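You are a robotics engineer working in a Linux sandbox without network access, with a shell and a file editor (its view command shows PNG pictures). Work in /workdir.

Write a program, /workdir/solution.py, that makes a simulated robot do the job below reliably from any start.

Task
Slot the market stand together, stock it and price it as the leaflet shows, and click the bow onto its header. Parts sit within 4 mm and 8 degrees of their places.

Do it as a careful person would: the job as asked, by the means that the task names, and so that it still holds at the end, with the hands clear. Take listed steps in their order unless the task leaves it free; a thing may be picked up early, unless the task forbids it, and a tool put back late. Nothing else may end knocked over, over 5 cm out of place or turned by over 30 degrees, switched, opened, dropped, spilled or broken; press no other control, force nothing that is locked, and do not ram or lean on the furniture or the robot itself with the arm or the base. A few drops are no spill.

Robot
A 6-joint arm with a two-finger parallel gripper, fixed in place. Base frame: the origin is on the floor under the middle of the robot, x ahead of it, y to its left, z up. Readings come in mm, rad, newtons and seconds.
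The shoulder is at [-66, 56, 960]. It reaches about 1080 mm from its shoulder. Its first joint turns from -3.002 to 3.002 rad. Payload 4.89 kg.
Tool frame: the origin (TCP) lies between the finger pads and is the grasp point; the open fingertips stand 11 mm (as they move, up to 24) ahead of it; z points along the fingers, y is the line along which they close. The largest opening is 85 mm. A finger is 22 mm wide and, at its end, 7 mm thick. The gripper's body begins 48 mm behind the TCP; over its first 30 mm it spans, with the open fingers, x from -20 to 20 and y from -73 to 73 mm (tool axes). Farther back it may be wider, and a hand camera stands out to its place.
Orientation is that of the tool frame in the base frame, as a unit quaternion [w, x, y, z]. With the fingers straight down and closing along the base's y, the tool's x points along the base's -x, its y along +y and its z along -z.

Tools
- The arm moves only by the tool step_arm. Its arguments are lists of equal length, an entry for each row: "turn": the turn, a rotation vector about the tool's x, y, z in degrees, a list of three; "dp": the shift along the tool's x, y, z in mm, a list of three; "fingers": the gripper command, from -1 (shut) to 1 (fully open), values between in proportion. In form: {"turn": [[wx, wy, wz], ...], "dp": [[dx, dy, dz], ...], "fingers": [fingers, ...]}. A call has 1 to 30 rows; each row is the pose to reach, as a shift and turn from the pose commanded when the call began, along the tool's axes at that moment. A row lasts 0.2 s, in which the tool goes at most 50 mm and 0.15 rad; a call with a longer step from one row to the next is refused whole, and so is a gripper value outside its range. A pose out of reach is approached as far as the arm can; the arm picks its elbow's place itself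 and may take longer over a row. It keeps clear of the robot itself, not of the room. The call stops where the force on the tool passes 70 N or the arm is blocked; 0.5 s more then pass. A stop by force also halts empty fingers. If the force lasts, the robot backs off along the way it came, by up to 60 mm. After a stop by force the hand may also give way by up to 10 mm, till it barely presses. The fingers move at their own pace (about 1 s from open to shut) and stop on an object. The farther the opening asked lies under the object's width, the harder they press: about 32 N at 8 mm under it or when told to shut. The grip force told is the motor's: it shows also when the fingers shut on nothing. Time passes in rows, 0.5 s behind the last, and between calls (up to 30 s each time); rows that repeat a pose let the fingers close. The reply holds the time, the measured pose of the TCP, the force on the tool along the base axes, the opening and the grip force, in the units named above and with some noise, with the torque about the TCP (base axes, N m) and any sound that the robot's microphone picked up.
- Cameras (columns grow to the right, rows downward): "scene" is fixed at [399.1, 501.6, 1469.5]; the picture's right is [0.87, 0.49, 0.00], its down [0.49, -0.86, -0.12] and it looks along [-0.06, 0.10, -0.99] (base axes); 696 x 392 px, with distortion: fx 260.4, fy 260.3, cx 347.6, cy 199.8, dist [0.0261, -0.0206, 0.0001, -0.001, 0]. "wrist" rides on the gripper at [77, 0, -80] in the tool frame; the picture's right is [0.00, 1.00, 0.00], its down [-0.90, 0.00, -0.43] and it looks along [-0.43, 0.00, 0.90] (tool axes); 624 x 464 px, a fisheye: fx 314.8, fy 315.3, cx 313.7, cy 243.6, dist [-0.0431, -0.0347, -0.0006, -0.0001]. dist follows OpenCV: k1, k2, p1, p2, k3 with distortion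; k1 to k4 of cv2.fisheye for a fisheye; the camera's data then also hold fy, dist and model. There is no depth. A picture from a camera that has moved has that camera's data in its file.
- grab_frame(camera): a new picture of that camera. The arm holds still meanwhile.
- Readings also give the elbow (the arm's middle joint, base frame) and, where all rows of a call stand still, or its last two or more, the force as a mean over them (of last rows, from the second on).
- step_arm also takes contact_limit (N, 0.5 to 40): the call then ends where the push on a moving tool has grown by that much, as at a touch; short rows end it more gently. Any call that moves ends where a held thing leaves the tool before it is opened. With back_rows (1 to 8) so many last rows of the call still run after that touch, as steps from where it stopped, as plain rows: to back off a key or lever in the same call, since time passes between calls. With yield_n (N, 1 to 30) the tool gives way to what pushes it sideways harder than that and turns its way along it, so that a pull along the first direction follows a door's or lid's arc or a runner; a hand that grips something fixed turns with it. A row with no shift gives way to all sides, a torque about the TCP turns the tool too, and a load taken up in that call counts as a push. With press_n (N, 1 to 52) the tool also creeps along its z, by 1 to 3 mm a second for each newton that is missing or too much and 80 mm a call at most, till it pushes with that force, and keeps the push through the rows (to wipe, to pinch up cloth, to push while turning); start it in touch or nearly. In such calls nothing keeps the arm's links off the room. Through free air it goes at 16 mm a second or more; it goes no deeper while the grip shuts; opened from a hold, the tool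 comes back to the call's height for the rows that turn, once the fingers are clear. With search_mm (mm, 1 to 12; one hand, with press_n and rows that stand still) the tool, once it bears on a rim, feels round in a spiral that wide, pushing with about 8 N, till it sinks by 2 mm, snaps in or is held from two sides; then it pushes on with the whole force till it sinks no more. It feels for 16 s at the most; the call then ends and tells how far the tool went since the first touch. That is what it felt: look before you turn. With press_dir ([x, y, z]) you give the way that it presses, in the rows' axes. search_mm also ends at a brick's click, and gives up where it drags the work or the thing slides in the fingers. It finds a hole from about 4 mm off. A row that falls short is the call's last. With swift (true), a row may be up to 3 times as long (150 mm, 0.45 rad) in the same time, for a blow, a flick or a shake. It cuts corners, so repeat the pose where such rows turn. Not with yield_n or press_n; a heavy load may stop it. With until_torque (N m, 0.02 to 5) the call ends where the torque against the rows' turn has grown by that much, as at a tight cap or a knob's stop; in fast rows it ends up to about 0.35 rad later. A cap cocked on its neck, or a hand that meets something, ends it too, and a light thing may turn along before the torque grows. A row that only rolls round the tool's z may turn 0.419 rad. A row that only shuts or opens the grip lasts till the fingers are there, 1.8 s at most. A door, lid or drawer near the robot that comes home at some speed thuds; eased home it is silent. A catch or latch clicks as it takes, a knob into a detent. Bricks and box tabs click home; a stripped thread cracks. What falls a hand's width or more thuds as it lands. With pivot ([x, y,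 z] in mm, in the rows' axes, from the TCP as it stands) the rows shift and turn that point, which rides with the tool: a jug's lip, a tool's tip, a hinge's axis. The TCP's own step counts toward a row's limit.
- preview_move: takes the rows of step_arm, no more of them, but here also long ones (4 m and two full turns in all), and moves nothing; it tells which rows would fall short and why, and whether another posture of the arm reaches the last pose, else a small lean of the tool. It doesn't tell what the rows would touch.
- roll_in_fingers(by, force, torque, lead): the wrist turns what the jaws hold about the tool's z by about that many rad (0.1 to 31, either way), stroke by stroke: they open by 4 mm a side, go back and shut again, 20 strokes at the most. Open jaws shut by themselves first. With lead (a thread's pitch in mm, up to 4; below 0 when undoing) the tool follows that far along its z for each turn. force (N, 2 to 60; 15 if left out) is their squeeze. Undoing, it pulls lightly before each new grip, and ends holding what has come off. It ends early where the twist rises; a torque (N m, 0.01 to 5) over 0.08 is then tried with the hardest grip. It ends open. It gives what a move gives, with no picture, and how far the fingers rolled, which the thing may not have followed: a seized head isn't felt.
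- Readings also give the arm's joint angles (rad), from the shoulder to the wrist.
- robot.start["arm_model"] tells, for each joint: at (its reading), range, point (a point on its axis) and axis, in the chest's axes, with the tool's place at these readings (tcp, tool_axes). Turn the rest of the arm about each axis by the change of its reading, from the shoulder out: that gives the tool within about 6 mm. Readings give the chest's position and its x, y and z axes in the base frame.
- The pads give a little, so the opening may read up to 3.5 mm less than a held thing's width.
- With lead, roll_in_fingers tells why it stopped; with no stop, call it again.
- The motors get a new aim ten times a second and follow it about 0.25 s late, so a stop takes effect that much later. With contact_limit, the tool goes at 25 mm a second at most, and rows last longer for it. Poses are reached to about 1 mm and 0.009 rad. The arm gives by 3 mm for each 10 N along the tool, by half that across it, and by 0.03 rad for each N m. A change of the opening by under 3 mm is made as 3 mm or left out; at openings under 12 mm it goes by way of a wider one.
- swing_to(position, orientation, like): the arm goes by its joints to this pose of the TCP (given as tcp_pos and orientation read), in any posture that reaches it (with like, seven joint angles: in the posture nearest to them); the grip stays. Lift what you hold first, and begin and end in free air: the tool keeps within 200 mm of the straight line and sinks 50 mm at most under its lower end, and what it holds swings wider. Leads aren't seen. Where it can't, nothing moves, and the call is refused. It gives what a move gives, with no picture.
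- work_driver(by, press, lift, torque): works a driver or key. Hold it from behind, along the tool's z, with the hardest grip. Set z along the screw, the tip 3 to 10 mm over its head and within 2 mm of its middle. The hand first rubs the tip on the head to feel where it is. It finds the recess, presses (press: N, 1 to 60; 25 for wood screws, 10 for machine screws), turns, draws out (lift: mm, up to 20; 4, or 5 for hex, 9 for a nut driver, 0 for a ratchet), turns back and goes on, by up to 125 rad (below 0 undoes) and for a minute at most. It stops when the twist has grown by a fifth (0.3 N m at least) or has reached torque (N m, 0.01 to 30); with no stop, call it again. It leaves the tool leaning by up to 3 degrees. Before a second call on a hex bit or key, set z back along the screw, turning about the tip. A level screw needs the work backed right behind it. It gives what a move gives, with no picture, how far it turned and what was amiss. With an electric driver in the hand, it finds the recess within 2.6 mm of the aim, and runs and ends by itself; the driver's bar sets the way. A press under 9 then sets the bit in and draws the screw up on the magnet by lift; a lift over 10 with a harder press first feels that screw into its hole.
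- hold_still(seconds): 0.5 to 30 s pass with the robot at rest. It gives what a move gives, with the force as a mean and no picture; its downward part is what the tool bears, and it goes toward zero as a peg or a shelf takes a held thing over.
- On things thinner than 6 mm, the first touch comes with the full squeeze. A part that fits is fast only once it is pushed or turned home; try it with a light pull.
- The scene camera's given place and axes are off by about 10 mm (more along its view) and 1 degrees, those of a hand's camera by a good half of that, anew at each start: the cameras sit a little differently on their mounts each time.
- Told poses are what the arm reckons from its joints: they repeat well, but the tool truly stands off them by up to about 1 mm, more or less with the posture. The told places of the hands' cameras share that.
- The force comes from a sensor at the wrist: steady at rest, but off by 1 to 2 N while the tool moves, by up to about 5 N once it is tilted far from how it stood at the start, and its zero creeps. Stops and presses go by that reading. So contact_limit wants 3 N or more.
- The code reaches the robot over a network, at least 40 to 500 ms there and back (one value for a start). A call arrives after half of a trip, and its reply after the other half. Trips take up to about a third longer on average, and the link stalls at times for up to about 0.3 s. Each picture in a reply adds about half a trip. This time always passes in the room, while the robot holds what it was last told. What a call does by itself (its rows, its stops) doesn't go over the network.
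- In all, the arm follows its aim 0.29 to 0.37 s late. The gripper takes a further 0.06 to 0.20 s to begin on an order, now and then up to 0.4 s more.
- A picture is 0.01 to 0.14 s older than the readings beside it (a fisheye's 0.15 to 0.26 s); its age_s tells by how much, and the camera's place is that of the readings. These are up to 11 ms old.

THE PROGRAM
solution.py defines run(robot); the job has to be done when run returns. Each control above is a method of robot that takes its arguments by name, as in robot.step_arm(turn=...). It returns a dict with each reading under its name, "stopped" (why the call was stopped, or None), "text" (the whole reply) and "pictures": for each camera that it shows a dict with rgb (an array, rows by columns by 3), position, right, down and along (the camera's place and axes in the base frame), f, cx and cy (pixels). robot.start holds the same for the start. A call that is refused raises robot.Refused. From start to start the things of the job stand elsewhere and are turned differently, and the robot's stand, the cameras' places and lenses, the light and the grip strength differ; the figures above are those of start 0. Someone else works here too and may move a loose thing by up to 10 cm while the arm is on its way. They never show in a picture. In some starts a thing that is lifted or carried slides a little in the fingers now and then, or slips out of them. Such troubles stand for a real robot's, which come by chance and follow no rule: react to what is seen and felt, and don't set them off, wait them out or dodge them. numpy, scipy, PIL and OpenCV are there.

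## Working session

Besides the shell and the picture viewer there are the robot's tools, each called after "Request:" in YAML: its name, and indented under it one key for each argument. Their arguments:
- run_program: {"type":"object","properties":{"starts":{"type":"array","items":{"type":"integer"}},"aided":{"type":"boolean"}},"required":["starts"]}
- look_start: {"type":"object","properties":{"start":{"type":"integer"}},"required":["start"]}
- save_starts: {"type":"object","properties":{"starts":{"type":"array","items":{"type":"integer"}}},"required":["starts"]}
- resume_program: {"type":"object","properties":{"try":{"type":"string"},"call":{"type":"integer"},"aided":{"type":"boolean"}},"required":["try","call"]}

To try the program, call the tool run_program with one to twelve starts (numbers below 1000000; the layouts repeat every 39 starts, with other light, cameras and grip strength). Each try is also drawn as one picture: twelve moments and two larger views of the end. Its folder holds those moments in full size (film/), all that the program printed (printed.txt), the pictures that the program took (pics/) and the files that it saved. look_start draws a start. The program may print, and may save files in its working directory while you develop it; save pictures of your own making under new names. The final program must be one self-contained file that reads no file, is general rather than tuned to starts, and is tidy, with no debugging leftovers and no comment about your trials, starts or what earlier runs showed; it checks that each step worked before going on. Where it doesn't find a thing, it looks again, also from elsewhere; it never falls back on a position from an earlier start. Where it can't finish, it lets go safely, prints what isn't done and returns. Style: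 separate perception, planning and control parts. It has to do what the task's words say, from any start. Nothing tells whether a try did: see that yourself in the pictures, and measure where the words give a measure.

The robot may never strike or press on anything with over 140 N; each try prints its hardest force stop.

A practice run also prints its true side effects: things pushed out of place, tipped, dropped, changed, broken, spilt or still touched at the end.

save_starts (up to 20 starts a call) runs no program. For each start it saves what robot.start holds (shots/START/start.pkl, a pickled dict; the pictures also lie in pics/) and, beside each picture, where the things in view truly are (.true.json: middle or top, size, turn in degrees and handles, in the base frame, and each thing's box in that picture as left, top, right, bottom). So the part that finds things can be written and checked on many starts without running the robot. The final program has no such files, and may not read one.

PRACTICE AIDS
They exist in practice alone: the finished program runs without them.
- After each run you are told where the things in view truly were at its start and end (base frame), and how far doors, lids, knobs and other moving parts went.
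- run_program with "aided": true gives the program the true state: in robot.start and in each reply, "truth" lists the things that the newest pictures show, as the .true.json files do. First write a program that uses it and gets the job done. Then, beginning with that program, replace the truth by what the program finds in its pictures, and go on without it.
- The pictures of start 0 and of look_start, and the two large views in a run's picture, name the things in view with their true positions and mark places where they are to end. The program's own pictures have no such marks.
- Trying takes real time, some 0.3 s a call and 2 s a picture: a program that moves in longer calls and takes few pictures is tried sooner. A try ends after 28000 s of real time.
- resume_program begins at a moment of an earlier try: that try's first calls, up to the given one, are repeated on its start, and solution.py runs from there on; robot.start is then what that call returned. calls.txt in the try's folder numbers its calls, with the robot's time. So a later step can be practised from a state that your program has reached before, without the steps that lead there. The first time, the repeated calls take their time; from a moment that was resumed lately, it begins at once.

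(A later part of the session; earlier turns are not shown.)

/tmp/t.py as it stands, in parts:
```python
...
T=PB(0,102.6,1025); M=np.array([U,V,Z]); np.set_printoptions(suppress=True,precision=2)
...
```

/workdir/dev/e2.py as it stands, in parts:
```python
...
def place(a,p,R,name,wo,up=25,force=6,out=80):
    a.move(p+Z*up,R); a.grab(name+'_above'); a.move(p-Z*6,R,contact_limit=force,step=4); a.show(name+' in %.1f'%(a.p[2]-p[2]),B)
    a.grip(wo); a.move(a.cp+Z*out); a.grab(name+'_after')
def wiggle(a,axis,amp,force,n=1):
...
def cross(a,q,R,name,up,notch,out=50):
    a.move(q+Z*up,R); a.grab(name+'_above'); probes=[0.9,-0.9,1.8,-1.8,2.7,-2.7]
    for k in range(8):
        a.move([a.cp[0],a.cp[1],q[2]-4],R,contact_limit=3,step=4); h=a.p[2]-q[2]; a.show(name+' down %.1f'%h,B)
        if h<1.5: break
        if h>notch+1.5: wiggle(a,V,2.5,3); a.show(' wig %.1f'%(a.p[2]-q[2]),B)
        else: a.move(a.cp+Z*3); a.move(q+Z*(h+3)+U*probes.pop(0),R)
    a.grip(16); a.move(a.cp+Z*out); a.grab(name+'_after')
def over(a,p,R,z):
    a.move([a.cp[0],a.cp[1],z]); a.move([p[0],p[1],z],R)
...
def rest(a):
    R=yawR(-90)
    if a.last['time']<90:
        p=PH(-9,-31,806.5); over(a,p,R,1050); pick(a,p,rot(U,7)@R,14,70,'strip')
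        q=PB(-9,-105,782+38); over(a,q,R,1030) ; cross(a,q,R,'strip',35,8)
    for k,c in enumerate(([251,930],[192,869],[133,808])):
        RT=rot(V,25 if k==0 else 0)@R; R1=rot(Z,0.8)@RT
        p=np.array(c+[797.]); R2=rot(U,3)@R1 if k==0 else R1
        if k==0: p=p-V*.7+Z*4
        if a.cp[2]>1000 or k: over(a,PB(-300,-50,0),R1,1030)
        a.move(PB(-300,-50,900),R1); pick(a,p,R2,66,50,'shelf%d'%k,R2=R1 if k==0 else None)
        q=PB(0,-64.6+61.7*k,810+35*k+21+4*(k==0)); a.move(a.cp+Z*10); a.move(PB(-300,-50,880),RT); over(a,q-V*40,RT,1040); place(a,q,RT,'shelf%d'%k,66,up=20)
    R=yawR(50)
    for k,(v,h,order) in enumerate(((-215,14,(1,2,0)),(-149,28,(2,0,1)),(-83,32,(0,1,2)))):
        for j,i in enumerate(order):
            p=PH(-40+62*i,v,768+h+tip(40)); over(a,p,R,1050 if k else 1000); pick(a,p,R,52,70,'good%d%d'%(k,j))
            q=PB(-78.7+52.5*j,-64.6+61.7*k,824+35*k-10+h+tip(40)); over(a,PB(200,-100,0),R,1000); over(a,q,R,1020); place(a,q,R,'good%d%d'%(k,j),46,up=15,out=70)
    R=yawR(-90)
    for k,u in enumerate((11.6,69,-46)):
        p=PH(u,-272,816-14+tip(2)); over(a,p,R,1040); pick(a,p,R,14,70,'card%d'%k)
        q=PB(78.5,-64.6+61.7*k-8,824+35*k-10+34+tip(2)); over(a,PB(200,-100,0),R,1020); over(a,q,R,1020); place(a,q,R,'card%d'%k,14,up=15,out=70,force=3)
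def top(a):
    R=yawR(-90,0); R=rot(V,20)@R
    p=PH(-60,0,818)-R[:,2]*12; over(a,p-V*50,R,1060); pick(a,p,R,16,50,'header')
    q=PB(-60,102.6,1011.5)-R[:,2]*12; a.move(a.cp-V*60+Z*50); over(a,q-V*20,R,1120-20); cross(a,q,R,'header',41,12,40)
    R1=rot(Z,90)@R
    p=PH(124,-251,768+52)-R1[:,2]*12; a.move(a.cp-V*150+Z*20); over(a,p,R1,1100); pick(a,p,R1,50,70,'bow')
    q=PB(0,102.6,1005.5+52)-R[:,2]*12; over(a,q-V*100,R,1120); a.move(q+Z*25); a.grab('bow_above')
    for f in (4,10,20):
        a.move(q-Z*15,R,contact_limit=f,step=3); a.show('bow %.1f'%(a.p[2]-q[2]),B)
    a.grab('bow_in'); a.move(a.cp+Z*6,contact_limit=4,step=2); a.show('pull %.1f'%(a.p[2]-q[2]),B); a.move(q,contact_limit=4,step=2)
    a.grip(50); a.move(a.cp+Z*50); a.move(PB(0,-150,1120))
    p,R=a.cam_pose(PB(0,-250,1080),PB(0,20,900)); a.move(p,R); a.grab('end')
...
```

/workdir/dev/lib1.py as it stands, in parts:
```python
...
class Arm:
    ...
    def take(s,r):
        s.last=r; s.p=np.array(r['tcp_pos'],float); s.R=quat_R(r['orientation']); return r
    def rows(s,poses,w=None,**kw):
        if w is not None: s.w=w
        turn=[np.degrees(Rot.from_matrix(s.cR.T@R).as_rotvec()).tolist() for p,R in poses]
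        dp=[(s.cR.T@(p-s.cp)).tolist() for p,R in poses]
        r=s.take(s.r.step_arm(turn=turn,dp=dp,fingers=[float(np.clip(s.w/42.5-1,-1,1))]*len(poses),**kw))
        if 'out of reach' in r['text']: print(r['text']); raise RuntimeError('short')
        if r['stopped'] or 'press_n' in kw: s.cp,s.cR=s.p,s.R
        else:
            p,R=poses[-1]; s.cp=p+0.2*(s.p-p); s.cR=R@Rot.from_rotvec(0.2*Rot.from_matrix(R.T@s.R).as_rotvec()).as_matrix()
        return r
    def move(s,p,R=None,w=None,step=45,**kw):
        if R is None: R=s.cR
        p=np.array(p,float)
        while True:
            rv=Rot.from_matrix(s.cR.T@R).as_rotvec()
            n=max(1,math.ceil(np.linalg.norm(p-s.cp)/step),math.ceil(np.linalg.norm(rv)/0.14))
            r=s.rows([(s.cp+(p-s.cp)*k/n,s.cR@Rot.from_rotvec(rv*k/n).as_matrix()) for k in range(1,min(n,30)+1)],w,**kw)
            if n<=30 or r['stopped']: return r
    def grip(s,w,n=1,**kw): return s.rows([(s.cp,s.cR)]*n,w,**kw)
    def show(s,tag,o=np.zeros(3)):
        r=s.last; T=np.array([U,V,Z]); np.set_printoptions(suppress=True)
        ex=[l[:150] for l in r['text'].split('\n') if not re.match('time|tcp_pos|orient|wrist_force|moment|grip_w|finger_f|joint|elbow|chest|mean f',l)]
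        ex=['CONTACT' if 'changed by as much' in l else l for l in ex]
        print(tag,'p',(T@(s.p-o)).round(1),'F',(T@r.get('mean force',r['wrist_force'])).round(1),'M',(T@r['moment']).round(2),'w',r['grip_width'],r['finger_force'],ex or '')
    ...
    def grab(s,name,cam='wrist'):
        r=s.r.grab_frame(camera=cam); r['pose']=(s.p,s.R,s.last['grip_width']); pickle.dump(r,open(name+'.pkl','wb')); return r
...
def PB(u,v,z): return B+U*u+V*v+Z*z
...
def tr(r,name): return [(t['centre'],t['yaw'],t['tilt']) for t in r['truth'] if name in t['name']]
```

View /workdir/view/a.png

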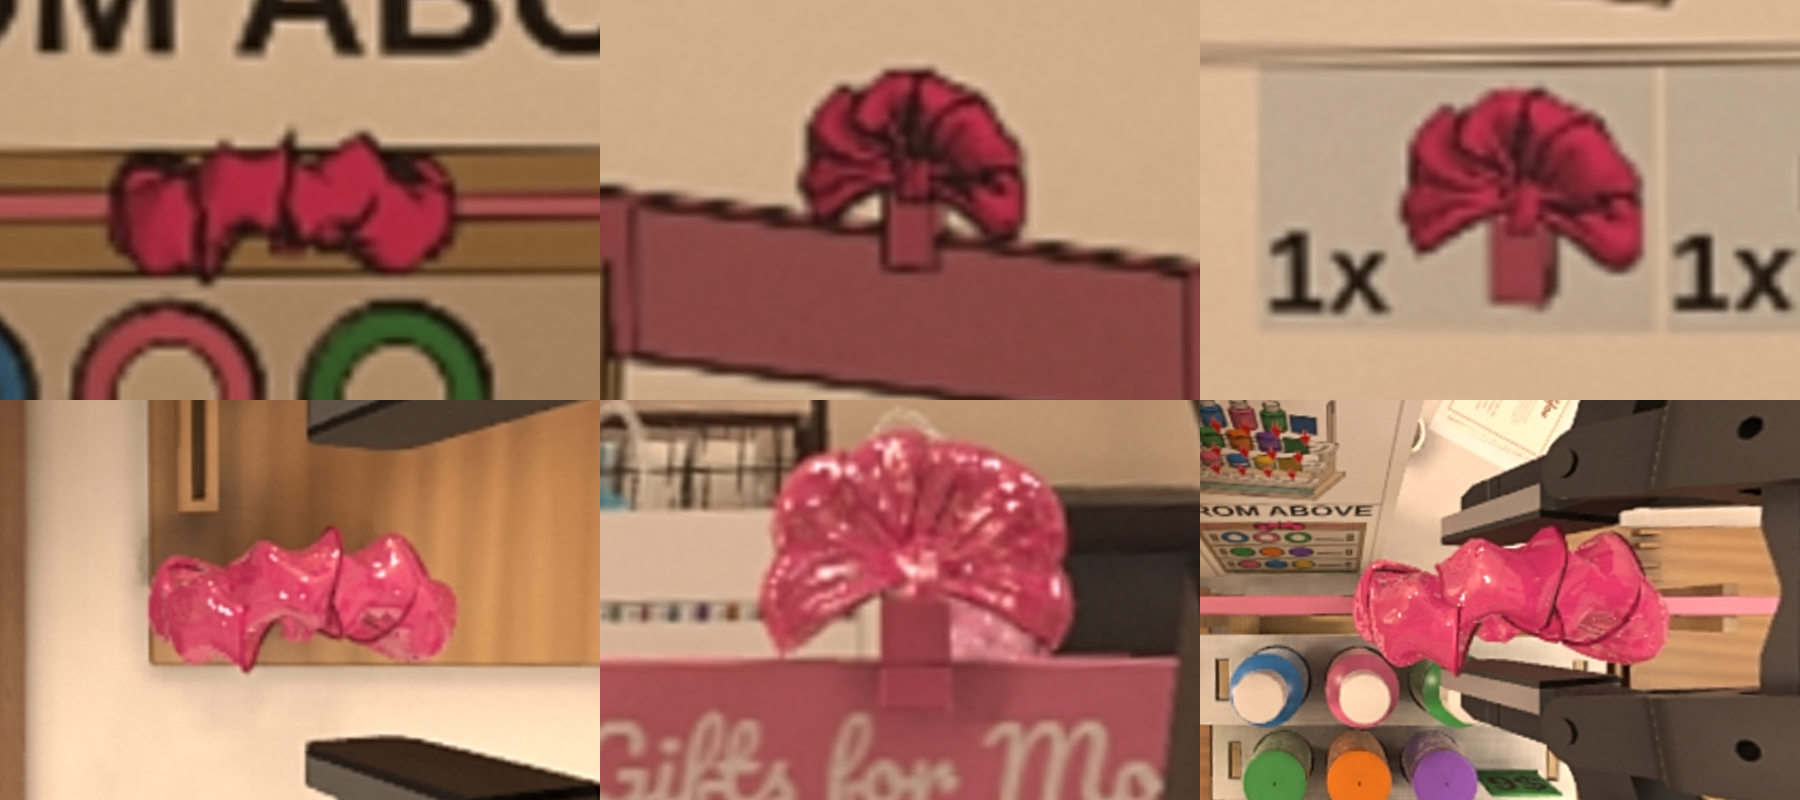

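```bash
cd /workdir && cat > dev/e3.py <<'E'
def run(robot):
    a=Arm(robot); a.w=0
    R=a.cR
    def step(dz,n=3,**kw):
        d=(a.R.T@(Z*dz)).tolist()
        r=a.take(robot.step_arm(turn=[[0,0,0]]*n,dp=[d]*n,fingers=[-1]*n,**kw))
        open('raw.txt','a').write(r['text']+'\n'+str(list(r))+'\n\n'); return r
    step(-21)
    for k in range(16):
        r=step(-1.05); a.show('d%d'%k,B)
        if r['mean force'][2]>14: break
    for j in range(14):
        step(1.05); a.show('u%d'%j,B); print(tr(a.grab('x%d'%j),'header'))
E
cat dev/lib0.py dev/lib1.py dev/e3.py > solution.py
```

```text
(no output)
```

Request:
resume_program:
  try: "runs/016_start16"
  call: 396
  aided: true

```text
start 16: the program ran to its end; ended at 534 s after 40 calls; force stops 0; side effects: stand bow is still touched; picture: runs/020_start16/film.png
truly, at the start (base frame, mm): plywood stand base middle [398.0, 661.0, 769.0], turned -45.0 degrees; stepped side middle [522.0, 534.0, 884.0], turned -45.0 degrees; stepped side middle [548.0, 508.0, 884.0], turned -45.0 degrees; pink header board middle [733.0, 564.0, 799.0], turned -45.0 degrees; teal name strip middle [713.0, 543.0, 781.0], turned -45.0 degrees; white stand shelf middle [133.0, 808.0, 783.0], turned -44.0 degrees; pink bath fizzer middle [597.0, 396.0, 790.0], turned -45.0 degrees; blue bath fizzer middle [641.0, 352.0, 790.0], turned -45.0 degrees; yellow bath fizzer middle [553.0, 440.0, 790.0], turned -45.0 degrees; yellow price card middle [550.0, 364.0, 792.0], turned -45.0 degrees; white stand shelf middle [192.0, 869.0, 783.0], turned -44.0 degrees; green votive candle middle [687.0, 399.0, 793.0], turned -45.0 degrees; orange votive candle middle [600.0, 486.0, 793.0], turned -45.0 degrees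; purple votive candle middle [643.0, 443.0, 793.0], turned -45.0 degrees; green price card middle [591.0, 323.0, 792.0], turned -45.0 degrees; white stand shelf middle [251.0, 930.0, 783.0], turned -44.0 degrees
truly, at the end (base frame, mm): plywood stand base middle [398.0, 661.0, 769.0], turned -45.0 degrees; stepped side middle [318.0, 740.0, 883.0], turned -45.0 degrees; stepped side middle [477.0, 581.0, 883.0], turned -45.0 degrees; pink header board middle [471.0, 734.0, 992.0], turned -45.0 degrees; teal name strip middle [324.0, 587.0, 794.0], turned -45.0 degrees; white stand shelf middle [440.0, 703.0, 885.0], turned -45.0 degrees; pink bath fizzer middle [297.0, 671.0, 835.0], turned -45.0 degrees; blue bath fizzer middle [335.0, 633.0, 835.0], turned -45.0 degrees; yellow bath fizzer middle [371.0, 596.0, 835.0], turned -45.0 degrees; yellow price card middle [402.0, 554.0, 836.0], turned -45.0 degrees; white stand shelf middle [396.0, 660.0, 850.0], turned -45.0 degrees; green votive candle middle [340.0, 715.0, 872.0], turned -45.0 degrees; orange votive candle middle [377.0, 678.0, 872.0], turned -45.0 degrees; purple votive candle middle [415.0, 640.0, 872.0], turned -45.0 degrees; green price card middle [445.0, 598.0, 871.0], turned -45.0 degrees; white stand shelf middle [353.0, 615.0, 815.0], turned -45.0 degrees
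01 -0.01] w 33.4 27.7 
d1 p [   4.   103.7 1070.1] F [-0.2 -0.1 -0.2] M [ 0.04 -0.02 -0.02] w 33.4 27.8 
d2 p [   5.   103.7 1069.1] F [-0.2 -0.7  0.2] M [ 0.07 -0.07 -0.02] w 33.4 28.0 
d3 p [   5.   103.6 1068.1] F [-0.2 -1.1 -0. ] M [ 0.1   0.   -0.03] w 33.4 27.7 
d4 p [   5.1  103.5 1068. ] F [-0.3 -0.9  3.3] M [ 0.16 -0.02 -0.05] w 33.4 27.7 
d5 p [   5.2  103.5 1068. ] F [-0.4 -0.9  5. ] M [ 0.17 -0.04 -0.05] w 33.4 27.7 
d6 p [   4.8  103.  1068.2] F [-0.5 -0.7  7.2] M [ 0.16 -0.16 -0.04] w 33.4 27.8 
d7 p [   5.2  103.3 1068.1] F [-1.2 -0.4  8.8] M [ 0.16 -0.14 -0.04] w 33.4 27.5 
d8 p [   5.3  103.6 1068. ] F [-1.3 -0.7 10.6] M [ 0.11 -0.16 -0.03] w 33.4 28.0 
d9 p [   5.1  103.5 1068. ] F [-0.8 -0.9 12.4] M [ 0.08 -0.1  -0.03] w 33.4 27.9 
d10 p [   5.4  103.5 1068. ] F [-1.  -0.9 14.2] M [ 0.11 -0.08 -0.03] w 33.4 27.8 
u0 p [   5.1  103.5 1068. ] F [-1.  -1.3 12.3] M [ 0.18 -0.1  -0.07] w 33.4 27.6 
[([472.0, 734.0, 992.0], -45.0, 0)]
u1 p [   5.3  103.6 1068. ] F [-1.2 -1.3 10.5] M [ 0.18 -0.09 -0.06] w 33.4 27.7 
[([472.0, 734.0, 992.0], -45.0, 0)]
u2 p [   4.7  103.7 1068. ] F [-0.7 -0.7  8.5] M [ 0.15 -0.08 -0.05] w 33.4 27.7 
[([471.0, 734.0, 992.0], -45.0, 0)]
u3 p [   4.9  103.7 1068. ] F [-0.9 -0.7  6.7] M [ 0.09 -0.06 -0.02] w 33.4 28.2 
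[([471.0, 734.0, 992.0], -45.0, 0)]
u4 p [   5.   103.7 1068. ] F [-1.  -0.6  5.1] M [ 0.16 -0.13 -0.04] w 33.4 27.6 
[([472.0, 734.0, 992.0], -45.0, 0)]
u5 p [   5.1  103.7 1068.1] F [-1.  -0.7  3.4] M [ 0.13 -0.04 -0.04] w 33.4 27.9 
[([472.0, 734.0, 992.0], -45.0, 0)]
u6 p [   4.6  103.6 1068.2] F [-1.1 -0.   2. ] M [ 0.02 -0.13  0.  ] w 33.4 27.1 
[([471.0, 734.0, 992.0], -45.0, 0)]
u7 p [   4.7  103.5 1068.2] F [-1.3 -0.  -0. ] M [-0.01 -0.16  0.01] w 33.4 28.0 
[([471.0, 734.0, 992.0], -45.0, 0)]
u8 p [   4.7  103.5 1069.1] F [-0.8 -0.5 -0.6] M [ 0.07 -0.07 -0.03] w 33.4 27.6 
[([471.0, 734.0, 992.0], -45.0, 0)]
u9 p [   4.6  103.4 1070.5] F [-0.4 -0.  -1.1] M [-0.01 -0.01  0.01] w 33.4 27.9 
[([471.0, 734.0, 992.0], -45.0, 0)]
u10 p [   4.6  103.6 1071.4] F [-0.5  0.  -1.1] M [-0.06 -0.01  0.01] w 33.4 27.9 
[([471.0, 734.0, 992.0], -45.0, 0)]
u11 p [   4.5  103.5 1072.5] F [ 0.  -0.2 -0.2] M [-0.05 -0.01 -0.01] w 33.4 28.1 
[([471.0, 734.0, 992.0], -45.0, 0)]
u12 p [   4.7  103.5 1073.6] F [-0.4 -0.7  0.4] M [ 0.05 -0.08 -0.02] w 33.4 27.7 
[([471.0, 734.0, 992.0], -45.0, 0)]
u13 p [   4.5  103.7 1074.3] F [-0.1 -0.5  0.3] M [ 0.06 -0.06 -0.03] w 33.4 27.2 
[([471.0, 734.0, 992.0], -45.0, 0)]
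```

```bash
cd /workdir && d=$(ls -d runs/* | tail -1); head -24 $d/printed.txt; cut -d: -f1 $d/raw.txt | sort | uniq -c | sort -rn | head -20
```

```text
d0 p [   4.   102.9 1071.3] F [ 0.1  0.1 -0.4] M [ 0.04 -0.01 -0.01] w 33.4 27.7 
d1 p [   4.   103.7 1070.1] F [-0.2 -0.1 -0.2] M [ 0.04 -0.02 -0.02] w 33.4 27.8 
d2 p [   5.   103.7 1069.1] F [-0.2 -0.7  0.2] M [ 0.07 -0.07 -0.02] w 33.4 28.0 
d3 p [   5.   103.6 1068.1] F [-0.2 -1.1 -0. ] M [ 0.1   0.   -0.03] w 33.4 27.7 
d4 p [   5.1  103.5 1068. ] F [-0.3 -0.9  3.3] M [ 0.16 -0.02 -0.05] w 33.4 27.7 
d5 p [   5.2  103.5 1068. ] F [-0.4 -0.9  5. ] M [ 0.17 -0.04 -0.05] w 33.4 27.7 
d6 p [   4.8  103.  1068.2] F [-0.5 -0.7  7.2] M [ 0.16 -0.16 -0.04] w 33.4 27.8 
d7 p [   5.2  103.3 1068.1] F [-1.2 -0.4  8.8] M [ 0.16 -0.14 -0.04] w 33.4 27.5 
d8 p [   5.3  103.6 1068. ] F [-1.3 -0.7 10.6] M [ 0.11 -0.16 -0.03] w 33.4 28.0 
d9 p [   5.1  103.5 1068. ] F [-0.8 -0.9 12.4] M [ 0.08 -0.1  -0.03] w 33.4 27.9 
d10 p [   5.4  103.5 1068. ] F [-1.  -0.9 14.2] M [ 0.11 -0.08 -0.03] w 33.4 27.8 
u0 p [   5.1  103.5 1068. ] F [-1.  -1.3 12.3] M [ 0.18 -0.1  -0.07] w 33.4 27.6 
[([472.0, 734.0, 992.0], -45.0, 0)]
u1 p [   5.3  103.6 1068. ] F [-1.2 -1.3 10.5] M [ 0.18 -0.09 -0.06] w 33.4 27.7 
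[([472.0, 734.0, 992.0], -45.0, 0)]
u2 p [   4.7  103.7 1068. ] F [-0.7 -0.7  8.5] M [ 0.15 -0.08 -0.05] w 33.4 27.7 
[([471.0, 734.0, 992.0], -45.0, 0)]
u3 p [   4.9  103.7 1068. ] F [-0.9 -0.7  6.7] M [ 0.09 -0.06 -0.02] w 33.4 28.2 
[([471.0, 734.0, 992.0], -45.0, 0)]
u4 p [   5.   103.7 1068. ] F [-1.  -0.6  5.1] M [ 0.16 -0.13 -0.04] w 33.4 27.6 
[([472.0, 734.0, 992.0], -45.0, 0)]
u5 p [   5.1  103.7 1068.1] F [-1.  -0.7  3.4] M [ 0.13 -0.04 -0.04] w 33.4 27.9 
[([472.0, 734.0, 992.0], -45.0, 0)]
u6 p [   4.6  103.6 1068.2] F [-1.1 -0.   2. ] M [ 0.02 -0.13  0.  ] w 33.4 27.1 
     26 wrist_force
     26 time
     26 tcp_pos
     26 orientation
     26 moment
     26 mean force
     26 joints allow a turn about the tool's z of
     26 joint angles
     26 grip_width
     26 finger_force
     26 elbow
     26 chest position
     26 chest axes
     26 ['stopped', 'text', 'time', 'tcp_pos', 'orientation', 'wrist_force', 'mean force', 'moment', 'grip_width', 'finger_force', 'joint angles', 'elbow', "joints allow a turn about the tool's z of", 'chest position', 'chest axes', 'truth', 'pictures']
     26 
```

```bash
cd /workdir && cat > dev/e3.py <<'E'
def run(robot):
    a=Arm(robot); a.w=0
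    R=a.cR
    def step(dz,n=3,**kw):
        d=(a.R.T@(Z*dz)).tolist()
        r=a.take(robot.step_arm(turn=[[0,0,0]]*n,dp=[d]*n,fingers=[-1]*n,**kw))
        ex=[l for l in r['text'].split('\n') if not re.match('time|tcp_pos|orient|wrist_force|moment|grip_w|finger_f|joint|elbow|chest|mean f',l)]
        if ex: print(ex)
        return r
    for du in (0,-1.3,-2.6,-4,-5.3,2):
        a.cp,a.cR=a.p,a.R
        a.move(PB(4.1+du,102.7,1090),R); a.move(PB(4.1+du,102.7,1073),R,step=5); a.show('du %.1f'%du,B); o=[]
        for k in range(14):
            r=step(-1.05 if k<8 else -3); o.append('%.1f/%.0f'%(a.p[2]-1060,r['mean force'][2]))
            if r['mean force'][2]>24: break
        print(' '.join(o)); o=[]
        for j in range(20):
            r=step(3 if r['mean force'][2]>8 else 1.5); o.append('%.1f/%.0f'%(a.p[2]-1060,r['mean force'][2]))
            if a.p[2]>1073: break
        print(' '.join(o),tr(a.grab('x%d'%j),'header'))
E
cat dev/lib0.py dev/lib1.py dev/e3.py > solution.py
```

```text
(no output)
```

Request:
resume_program:
  try: "runs/016_start16"
  call: 396
  aided: true

```text
start 16: the program ran to its end; ended at 614 s after 96 calls; force stops 0; side effects: stand bow is still touched; picture: runs/021_start16/film.png
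truly, at the start (base frame, mm): plywood stand base middle [398.0, 661.0, 769.0], turned -45.0 degrees; stepped side middle [522.0, 534.0, 884.0], turned -45.0 degrees; stepped side middle [548.0, 508.0, 884.0], turned -45.0 degrees; pink header board middle [733.0, 564.0, 799.0], turned -45.0 degrees; teal name strip middle [713.0, 543.0, 781.0], turned -45.0 degrees; white stand shelf middle [133.0, 808.0, 783.0], turned -44.0 degrees; pink bath fizzer middle [597.0, 396.0, 790.0], turned -45.0 degrees; blue bath fizzer middle [641.0, 352.0, 790.0], turned -45.0 degrees; yellow bath fizzer middle [553.0, 440.0, 790.0], turned -45.0 degrees; yellow price card middle [550.0, 364.0, 792.0], turned -45.0 degrees; white stand shelf middle [192.0, 869.0, 783.0], turned -44.0 degrees; green votive candle middle [687.0, 399.0, 793.0], turned -45.0 degrees; orange votive candle middle [600.0, 486.0, 793.0], turned -45.0 degrees; purple votive candle middle [643.0, 443.0, 793.0], turned -45.0 degrees; green price card middle [591.0, 323.0, 792.0], turned -45.0 degrees; white stand shelf middle [251.0, 930.0, 783.0], turned -44.0 degrees
truly, at the end (base frame, mm): plywood stand base middle [398.0, 661.0, 769.0], turned -45.0 degrees; stepped side middle [322.0, 737.0, 883.0], turned -45.0 degrees; stepped side middle [480.0, 578.0, 883.0], turned -45.0 degrees; pink header board middle [475.0, 730.0, 1004.0], turned -46.0 degrees; teal name strip middle [325.0, 587.0, 795.0], turned -45.0 degrees; white stand shelf middle [443.0, 700.0, 886.0], turned -46.0 degrees; pink bath fizzer middle [298.0, 671.0, 835.0], turned -45.0 degrees; blue bath fizzer middle [336.0, 633.0, 835.0], turned -46.0 degrees; yellow bath fizzer middle [372.0, 596.0, 835.0], turned -45.0 degrees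; yellow price card middle [402.0, 553.0, 837.0], turned -45.0 degrees; white stand shelf middle [399.0, 658.0, 851.0], turned -45.0 degrees; green votive candle middle [343.0, 713.0, 873.0], turned -46.0 degrees; orange votive candle middle [380.0, 676.0, 873.0], turned -46.0 degrees; purple votive candle middle [417.0, 638.0, 873.0], turned -45.0 degrees; green price card middle [447.0, 596.0, 872.0], turned -45.0 degrees; white stand shelf middle [354.0, 615.0, 816.0], turned -45.0 degrees
du 0.0 p [   4.2  103.4 1073.3] F [-0.1  0.5 -0.1] M [-0.09 -0.01  0.04] w 33.4 27.4 
12.2/0 11.2/0 10.2/1 9.2/0 8.3/2 8.2/5 8.2/7 8.2/8 8.1/13 8.0/18 8.0/22 7.9/28
7.9/24 8.0/18 8.0/14 8.2/9 8.3/4 9.1/1 10.2/1 12.2/0 13.0/0 14.2/-0 [([472.0, 734.0, 992.0], -45.0, 0)]
du -1.3 p [   2.3  102.5 1074.1] F [0.1 0.8 0.7] M [-0.12 -0.01  0.05] w 33.4 27.3 
['heard: snap']
13.2/1 11.2/0 10.3/0 9.8/1 9.6/2 9.4/4 9.3/6 9.3/8 8.3/12 8.2/17 7.9/23 7.9/28
7.9/23 8.0/17 8.0/11 8.2/6 8.2/4 8.2/1 9.1/-1 10.8/-1 11.8/-1 13.5/-1 [([472.0, 733.0, 998.0], -45.0, 0)]
du -2.6 p [   1.6  102.7 1073.2] F [-0.4  1.   0.8] M [ 0.04 -0.11  0.21] w 33.4 28.1 
12.1/1 11.2/0 9.9/-0 9.1/0 8.6/2 8.4/3 8.4/5 8.4/7 8.3/12 8.1/17 8.0/23 7.9/28
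7.9/23 8.0/17 8.0/12 8.2/6 8.2/5 8.2/2 8.6/-1 10.5/-1 12.0/-2 13.2/-1 [([471.0, 734.0, 997.0], -45.0, 1)]
du -4.0 p [   0.6  102.2 1080.2] F [-0.5 -0.4 12.5] M [ 0.2  -0.14  0.24] w 33.1 28.2 
20.2/14 20.2/16 20.1/18 19.9/19 19.9/21 19.9/23 19.8/24
20.0/20 [([471.0, 734.0, 1004.0], -45.0, 1)]
du -5.3 p [  -0.9  101.9 1080. ] F [-0.1 -0.8 28.7] M [-0.01 -0.06  0.28] w 33.4 27.8 
19.9/30
19.9/25 [([470.0, 735.0, 1004.0], -45.0, 1)]
du 2.0 p [   6.9  102.2 1079.6] F [ 0.4 -0.5 32.9] M [-0.07  0.    0.35] w 33.4 27.2 
19.6/35
19.6/30 [([475.0, 730.0, 1004.0], -46.0, 1)]
```

```bash
cd /workdir && d=$(ls -d runs/* | tail -1); head -44 $d/printed.txt
```

```text
du 0.0 p [   4.2  103.4 1073.3] F [-0.1  0.5 -0.1] M [-0.09 -0.01  0.04] w 33.4 27.4 
12.2/0 11.2/0 10.2/1 9.2/0 8.3/2 8.2/5 8.2/7 8.2/8 8.1/13 8.0/18 8.0/22 7.9/28
7.9/24 8.0/18 8.0/14 8.2/9 8.3/4 9.1/1 10.2/1 12.2/0 13.0/0 14.2/-0 [([472.0, 734.0, 992.0], -45.0, 0)]
du -1.3 p [   2.3  102.5 1074.1] F [0.1 0.8 0.7] M [-0.12 -0.01  0.05] w 33.4 27.3 
['heard: snap']
13.2/1 11.2/0 10.3/0 9.8/1 9.6/2 9.4/4 9.3/6 9.3/8 8.3/12 8.2/17 7.9/23 7.9/28
7.9/23 8.0/17 8.0/11 8.2/6 8.2/4 8.2/1 9.1/-1 10.8/-1 11.8/-1 13.5/-1 [([472.0, 733.0, 998.0], -45.0, 0)]
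du -2.6 p [   1.6  102.7 1073.2] F [-0.4  1.   0.8] M [ 0.04 -0.11  0.21] w 33.4 28.1 
12.1/1 11.2/0 9.9/-0 9.1/0 8.6/2 8.4/3 8.4/5 8.4/7 8.3/12 8.1/17 8.0/23 7.9/28
7.9/23 8.0/17 8.0/12 8.2/6 8.2/5 8.2/2 8.6/-1 10.5/-1 12.0/-2 13.2/-1 [([471.0, 734.0, 997.0], -45.0, 1)]
du -4.0 p [   0.6  102.2 1080.2] F [-0.5 -0.4 12.5] M [ 0.2  -0.14  0.24] w 33.1 28.2 
20.2/14 20.2/16 20.1/18 19.9/19 19.9/21 19.9/23 19.8/24
20.0/20 [([471.0, 734.0, 1004.0], -45.0, 1)]
du -5.3 p [  -0.9  101.9 1080. ] F [-0.1 -0.8 28.7] M [-0.01 -0.06  0.28] w 33.4 27.8 
19.9/30
19.9/25 [([470.0, 735.0, 1004.0], -45.0, 1)]
du 2.0 p [   6.9  102.2 1079.6] F [ 0.4 -0.5 32.9] M [-0.07  0.    0.35] w 33.4 27.2 
19.6/35
19.6/30 [([475.0, 730.0, 1004.0], -46.0, 1)]
```

```bash
cd /workdir && python - <<'E'
s=open('dev/e2.py').read()
s=s.replace("""    a.grip(wo); a.move(a.cp+Z*out); a.grab(name+'_after')""","""    if name[:2] in('si','sh') and abs(a.p[2]-p[2])<3: a.move(a.cp-Z*12,contact_limit=18,step=4); a.show(name+' firm %.1f'%(a.p[2]-p[2]),B)
    a.grip(wo); a.move(a.cp+Z*out); a.grab(name+'_after')""")
s=s.replace("""    a.grip(16); a.move(a.cp+Z*out)""","""    if h<1.5: a.move(a.cp-Z*12,contact_limit=18,step=4); a.show(name+' firm %.1f'%(a.p[2]-q[2]),B)
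    a.grip(16); a.move(a.cp+Z*out)""")
old=s[s.index("    q=PB(0,102.6,1005.5+52)"):s.index("    a.grip(50); a.move(a.cp+Z*50)")]
new="""    q=PB(-1.5,102.6,1005.5+52)-R[:,2]*12; over(a,q-V*100,R,1120); a.move(q+Z*25); a.grab('bow_above')
    for f in (4,8,14,24):
        a.move(q-Z*15,R,contact_limit=f,step=3); a.show('bow %.1f'%(a.p[2]-q[2]),B)
    a.grab('bow_in')
"""
s=s.replace(old,new)
s=s.replace("""    if 'out of reach' in r['text']""","""    if 'out of reach' in r['text']""")
s=s.replace("if a.last['time']<90:","if 1:")
open('dev/e2.py','w').write(s)
s=open('dev/lib1.py').read()
s=s.replace("""        if 'out of reach' in r['text']: print""","""        for l in r['text'].split('\\n'):
            if not re.match('time|tcp_pos|orient|wrist_force|moment|grip_w|finger_f|joint|elbow|chest|mean f',l) and 'changed by as much' not in l: print('!!',r['time'],l[:200])
        if 'out of reach' in r['text']: print""")
open('dev/lib1.py','w').write(s)
E
cat dev/lib0.py dev/lib1.py dev/e2.py > solution.py
```

```text
(no output)
```

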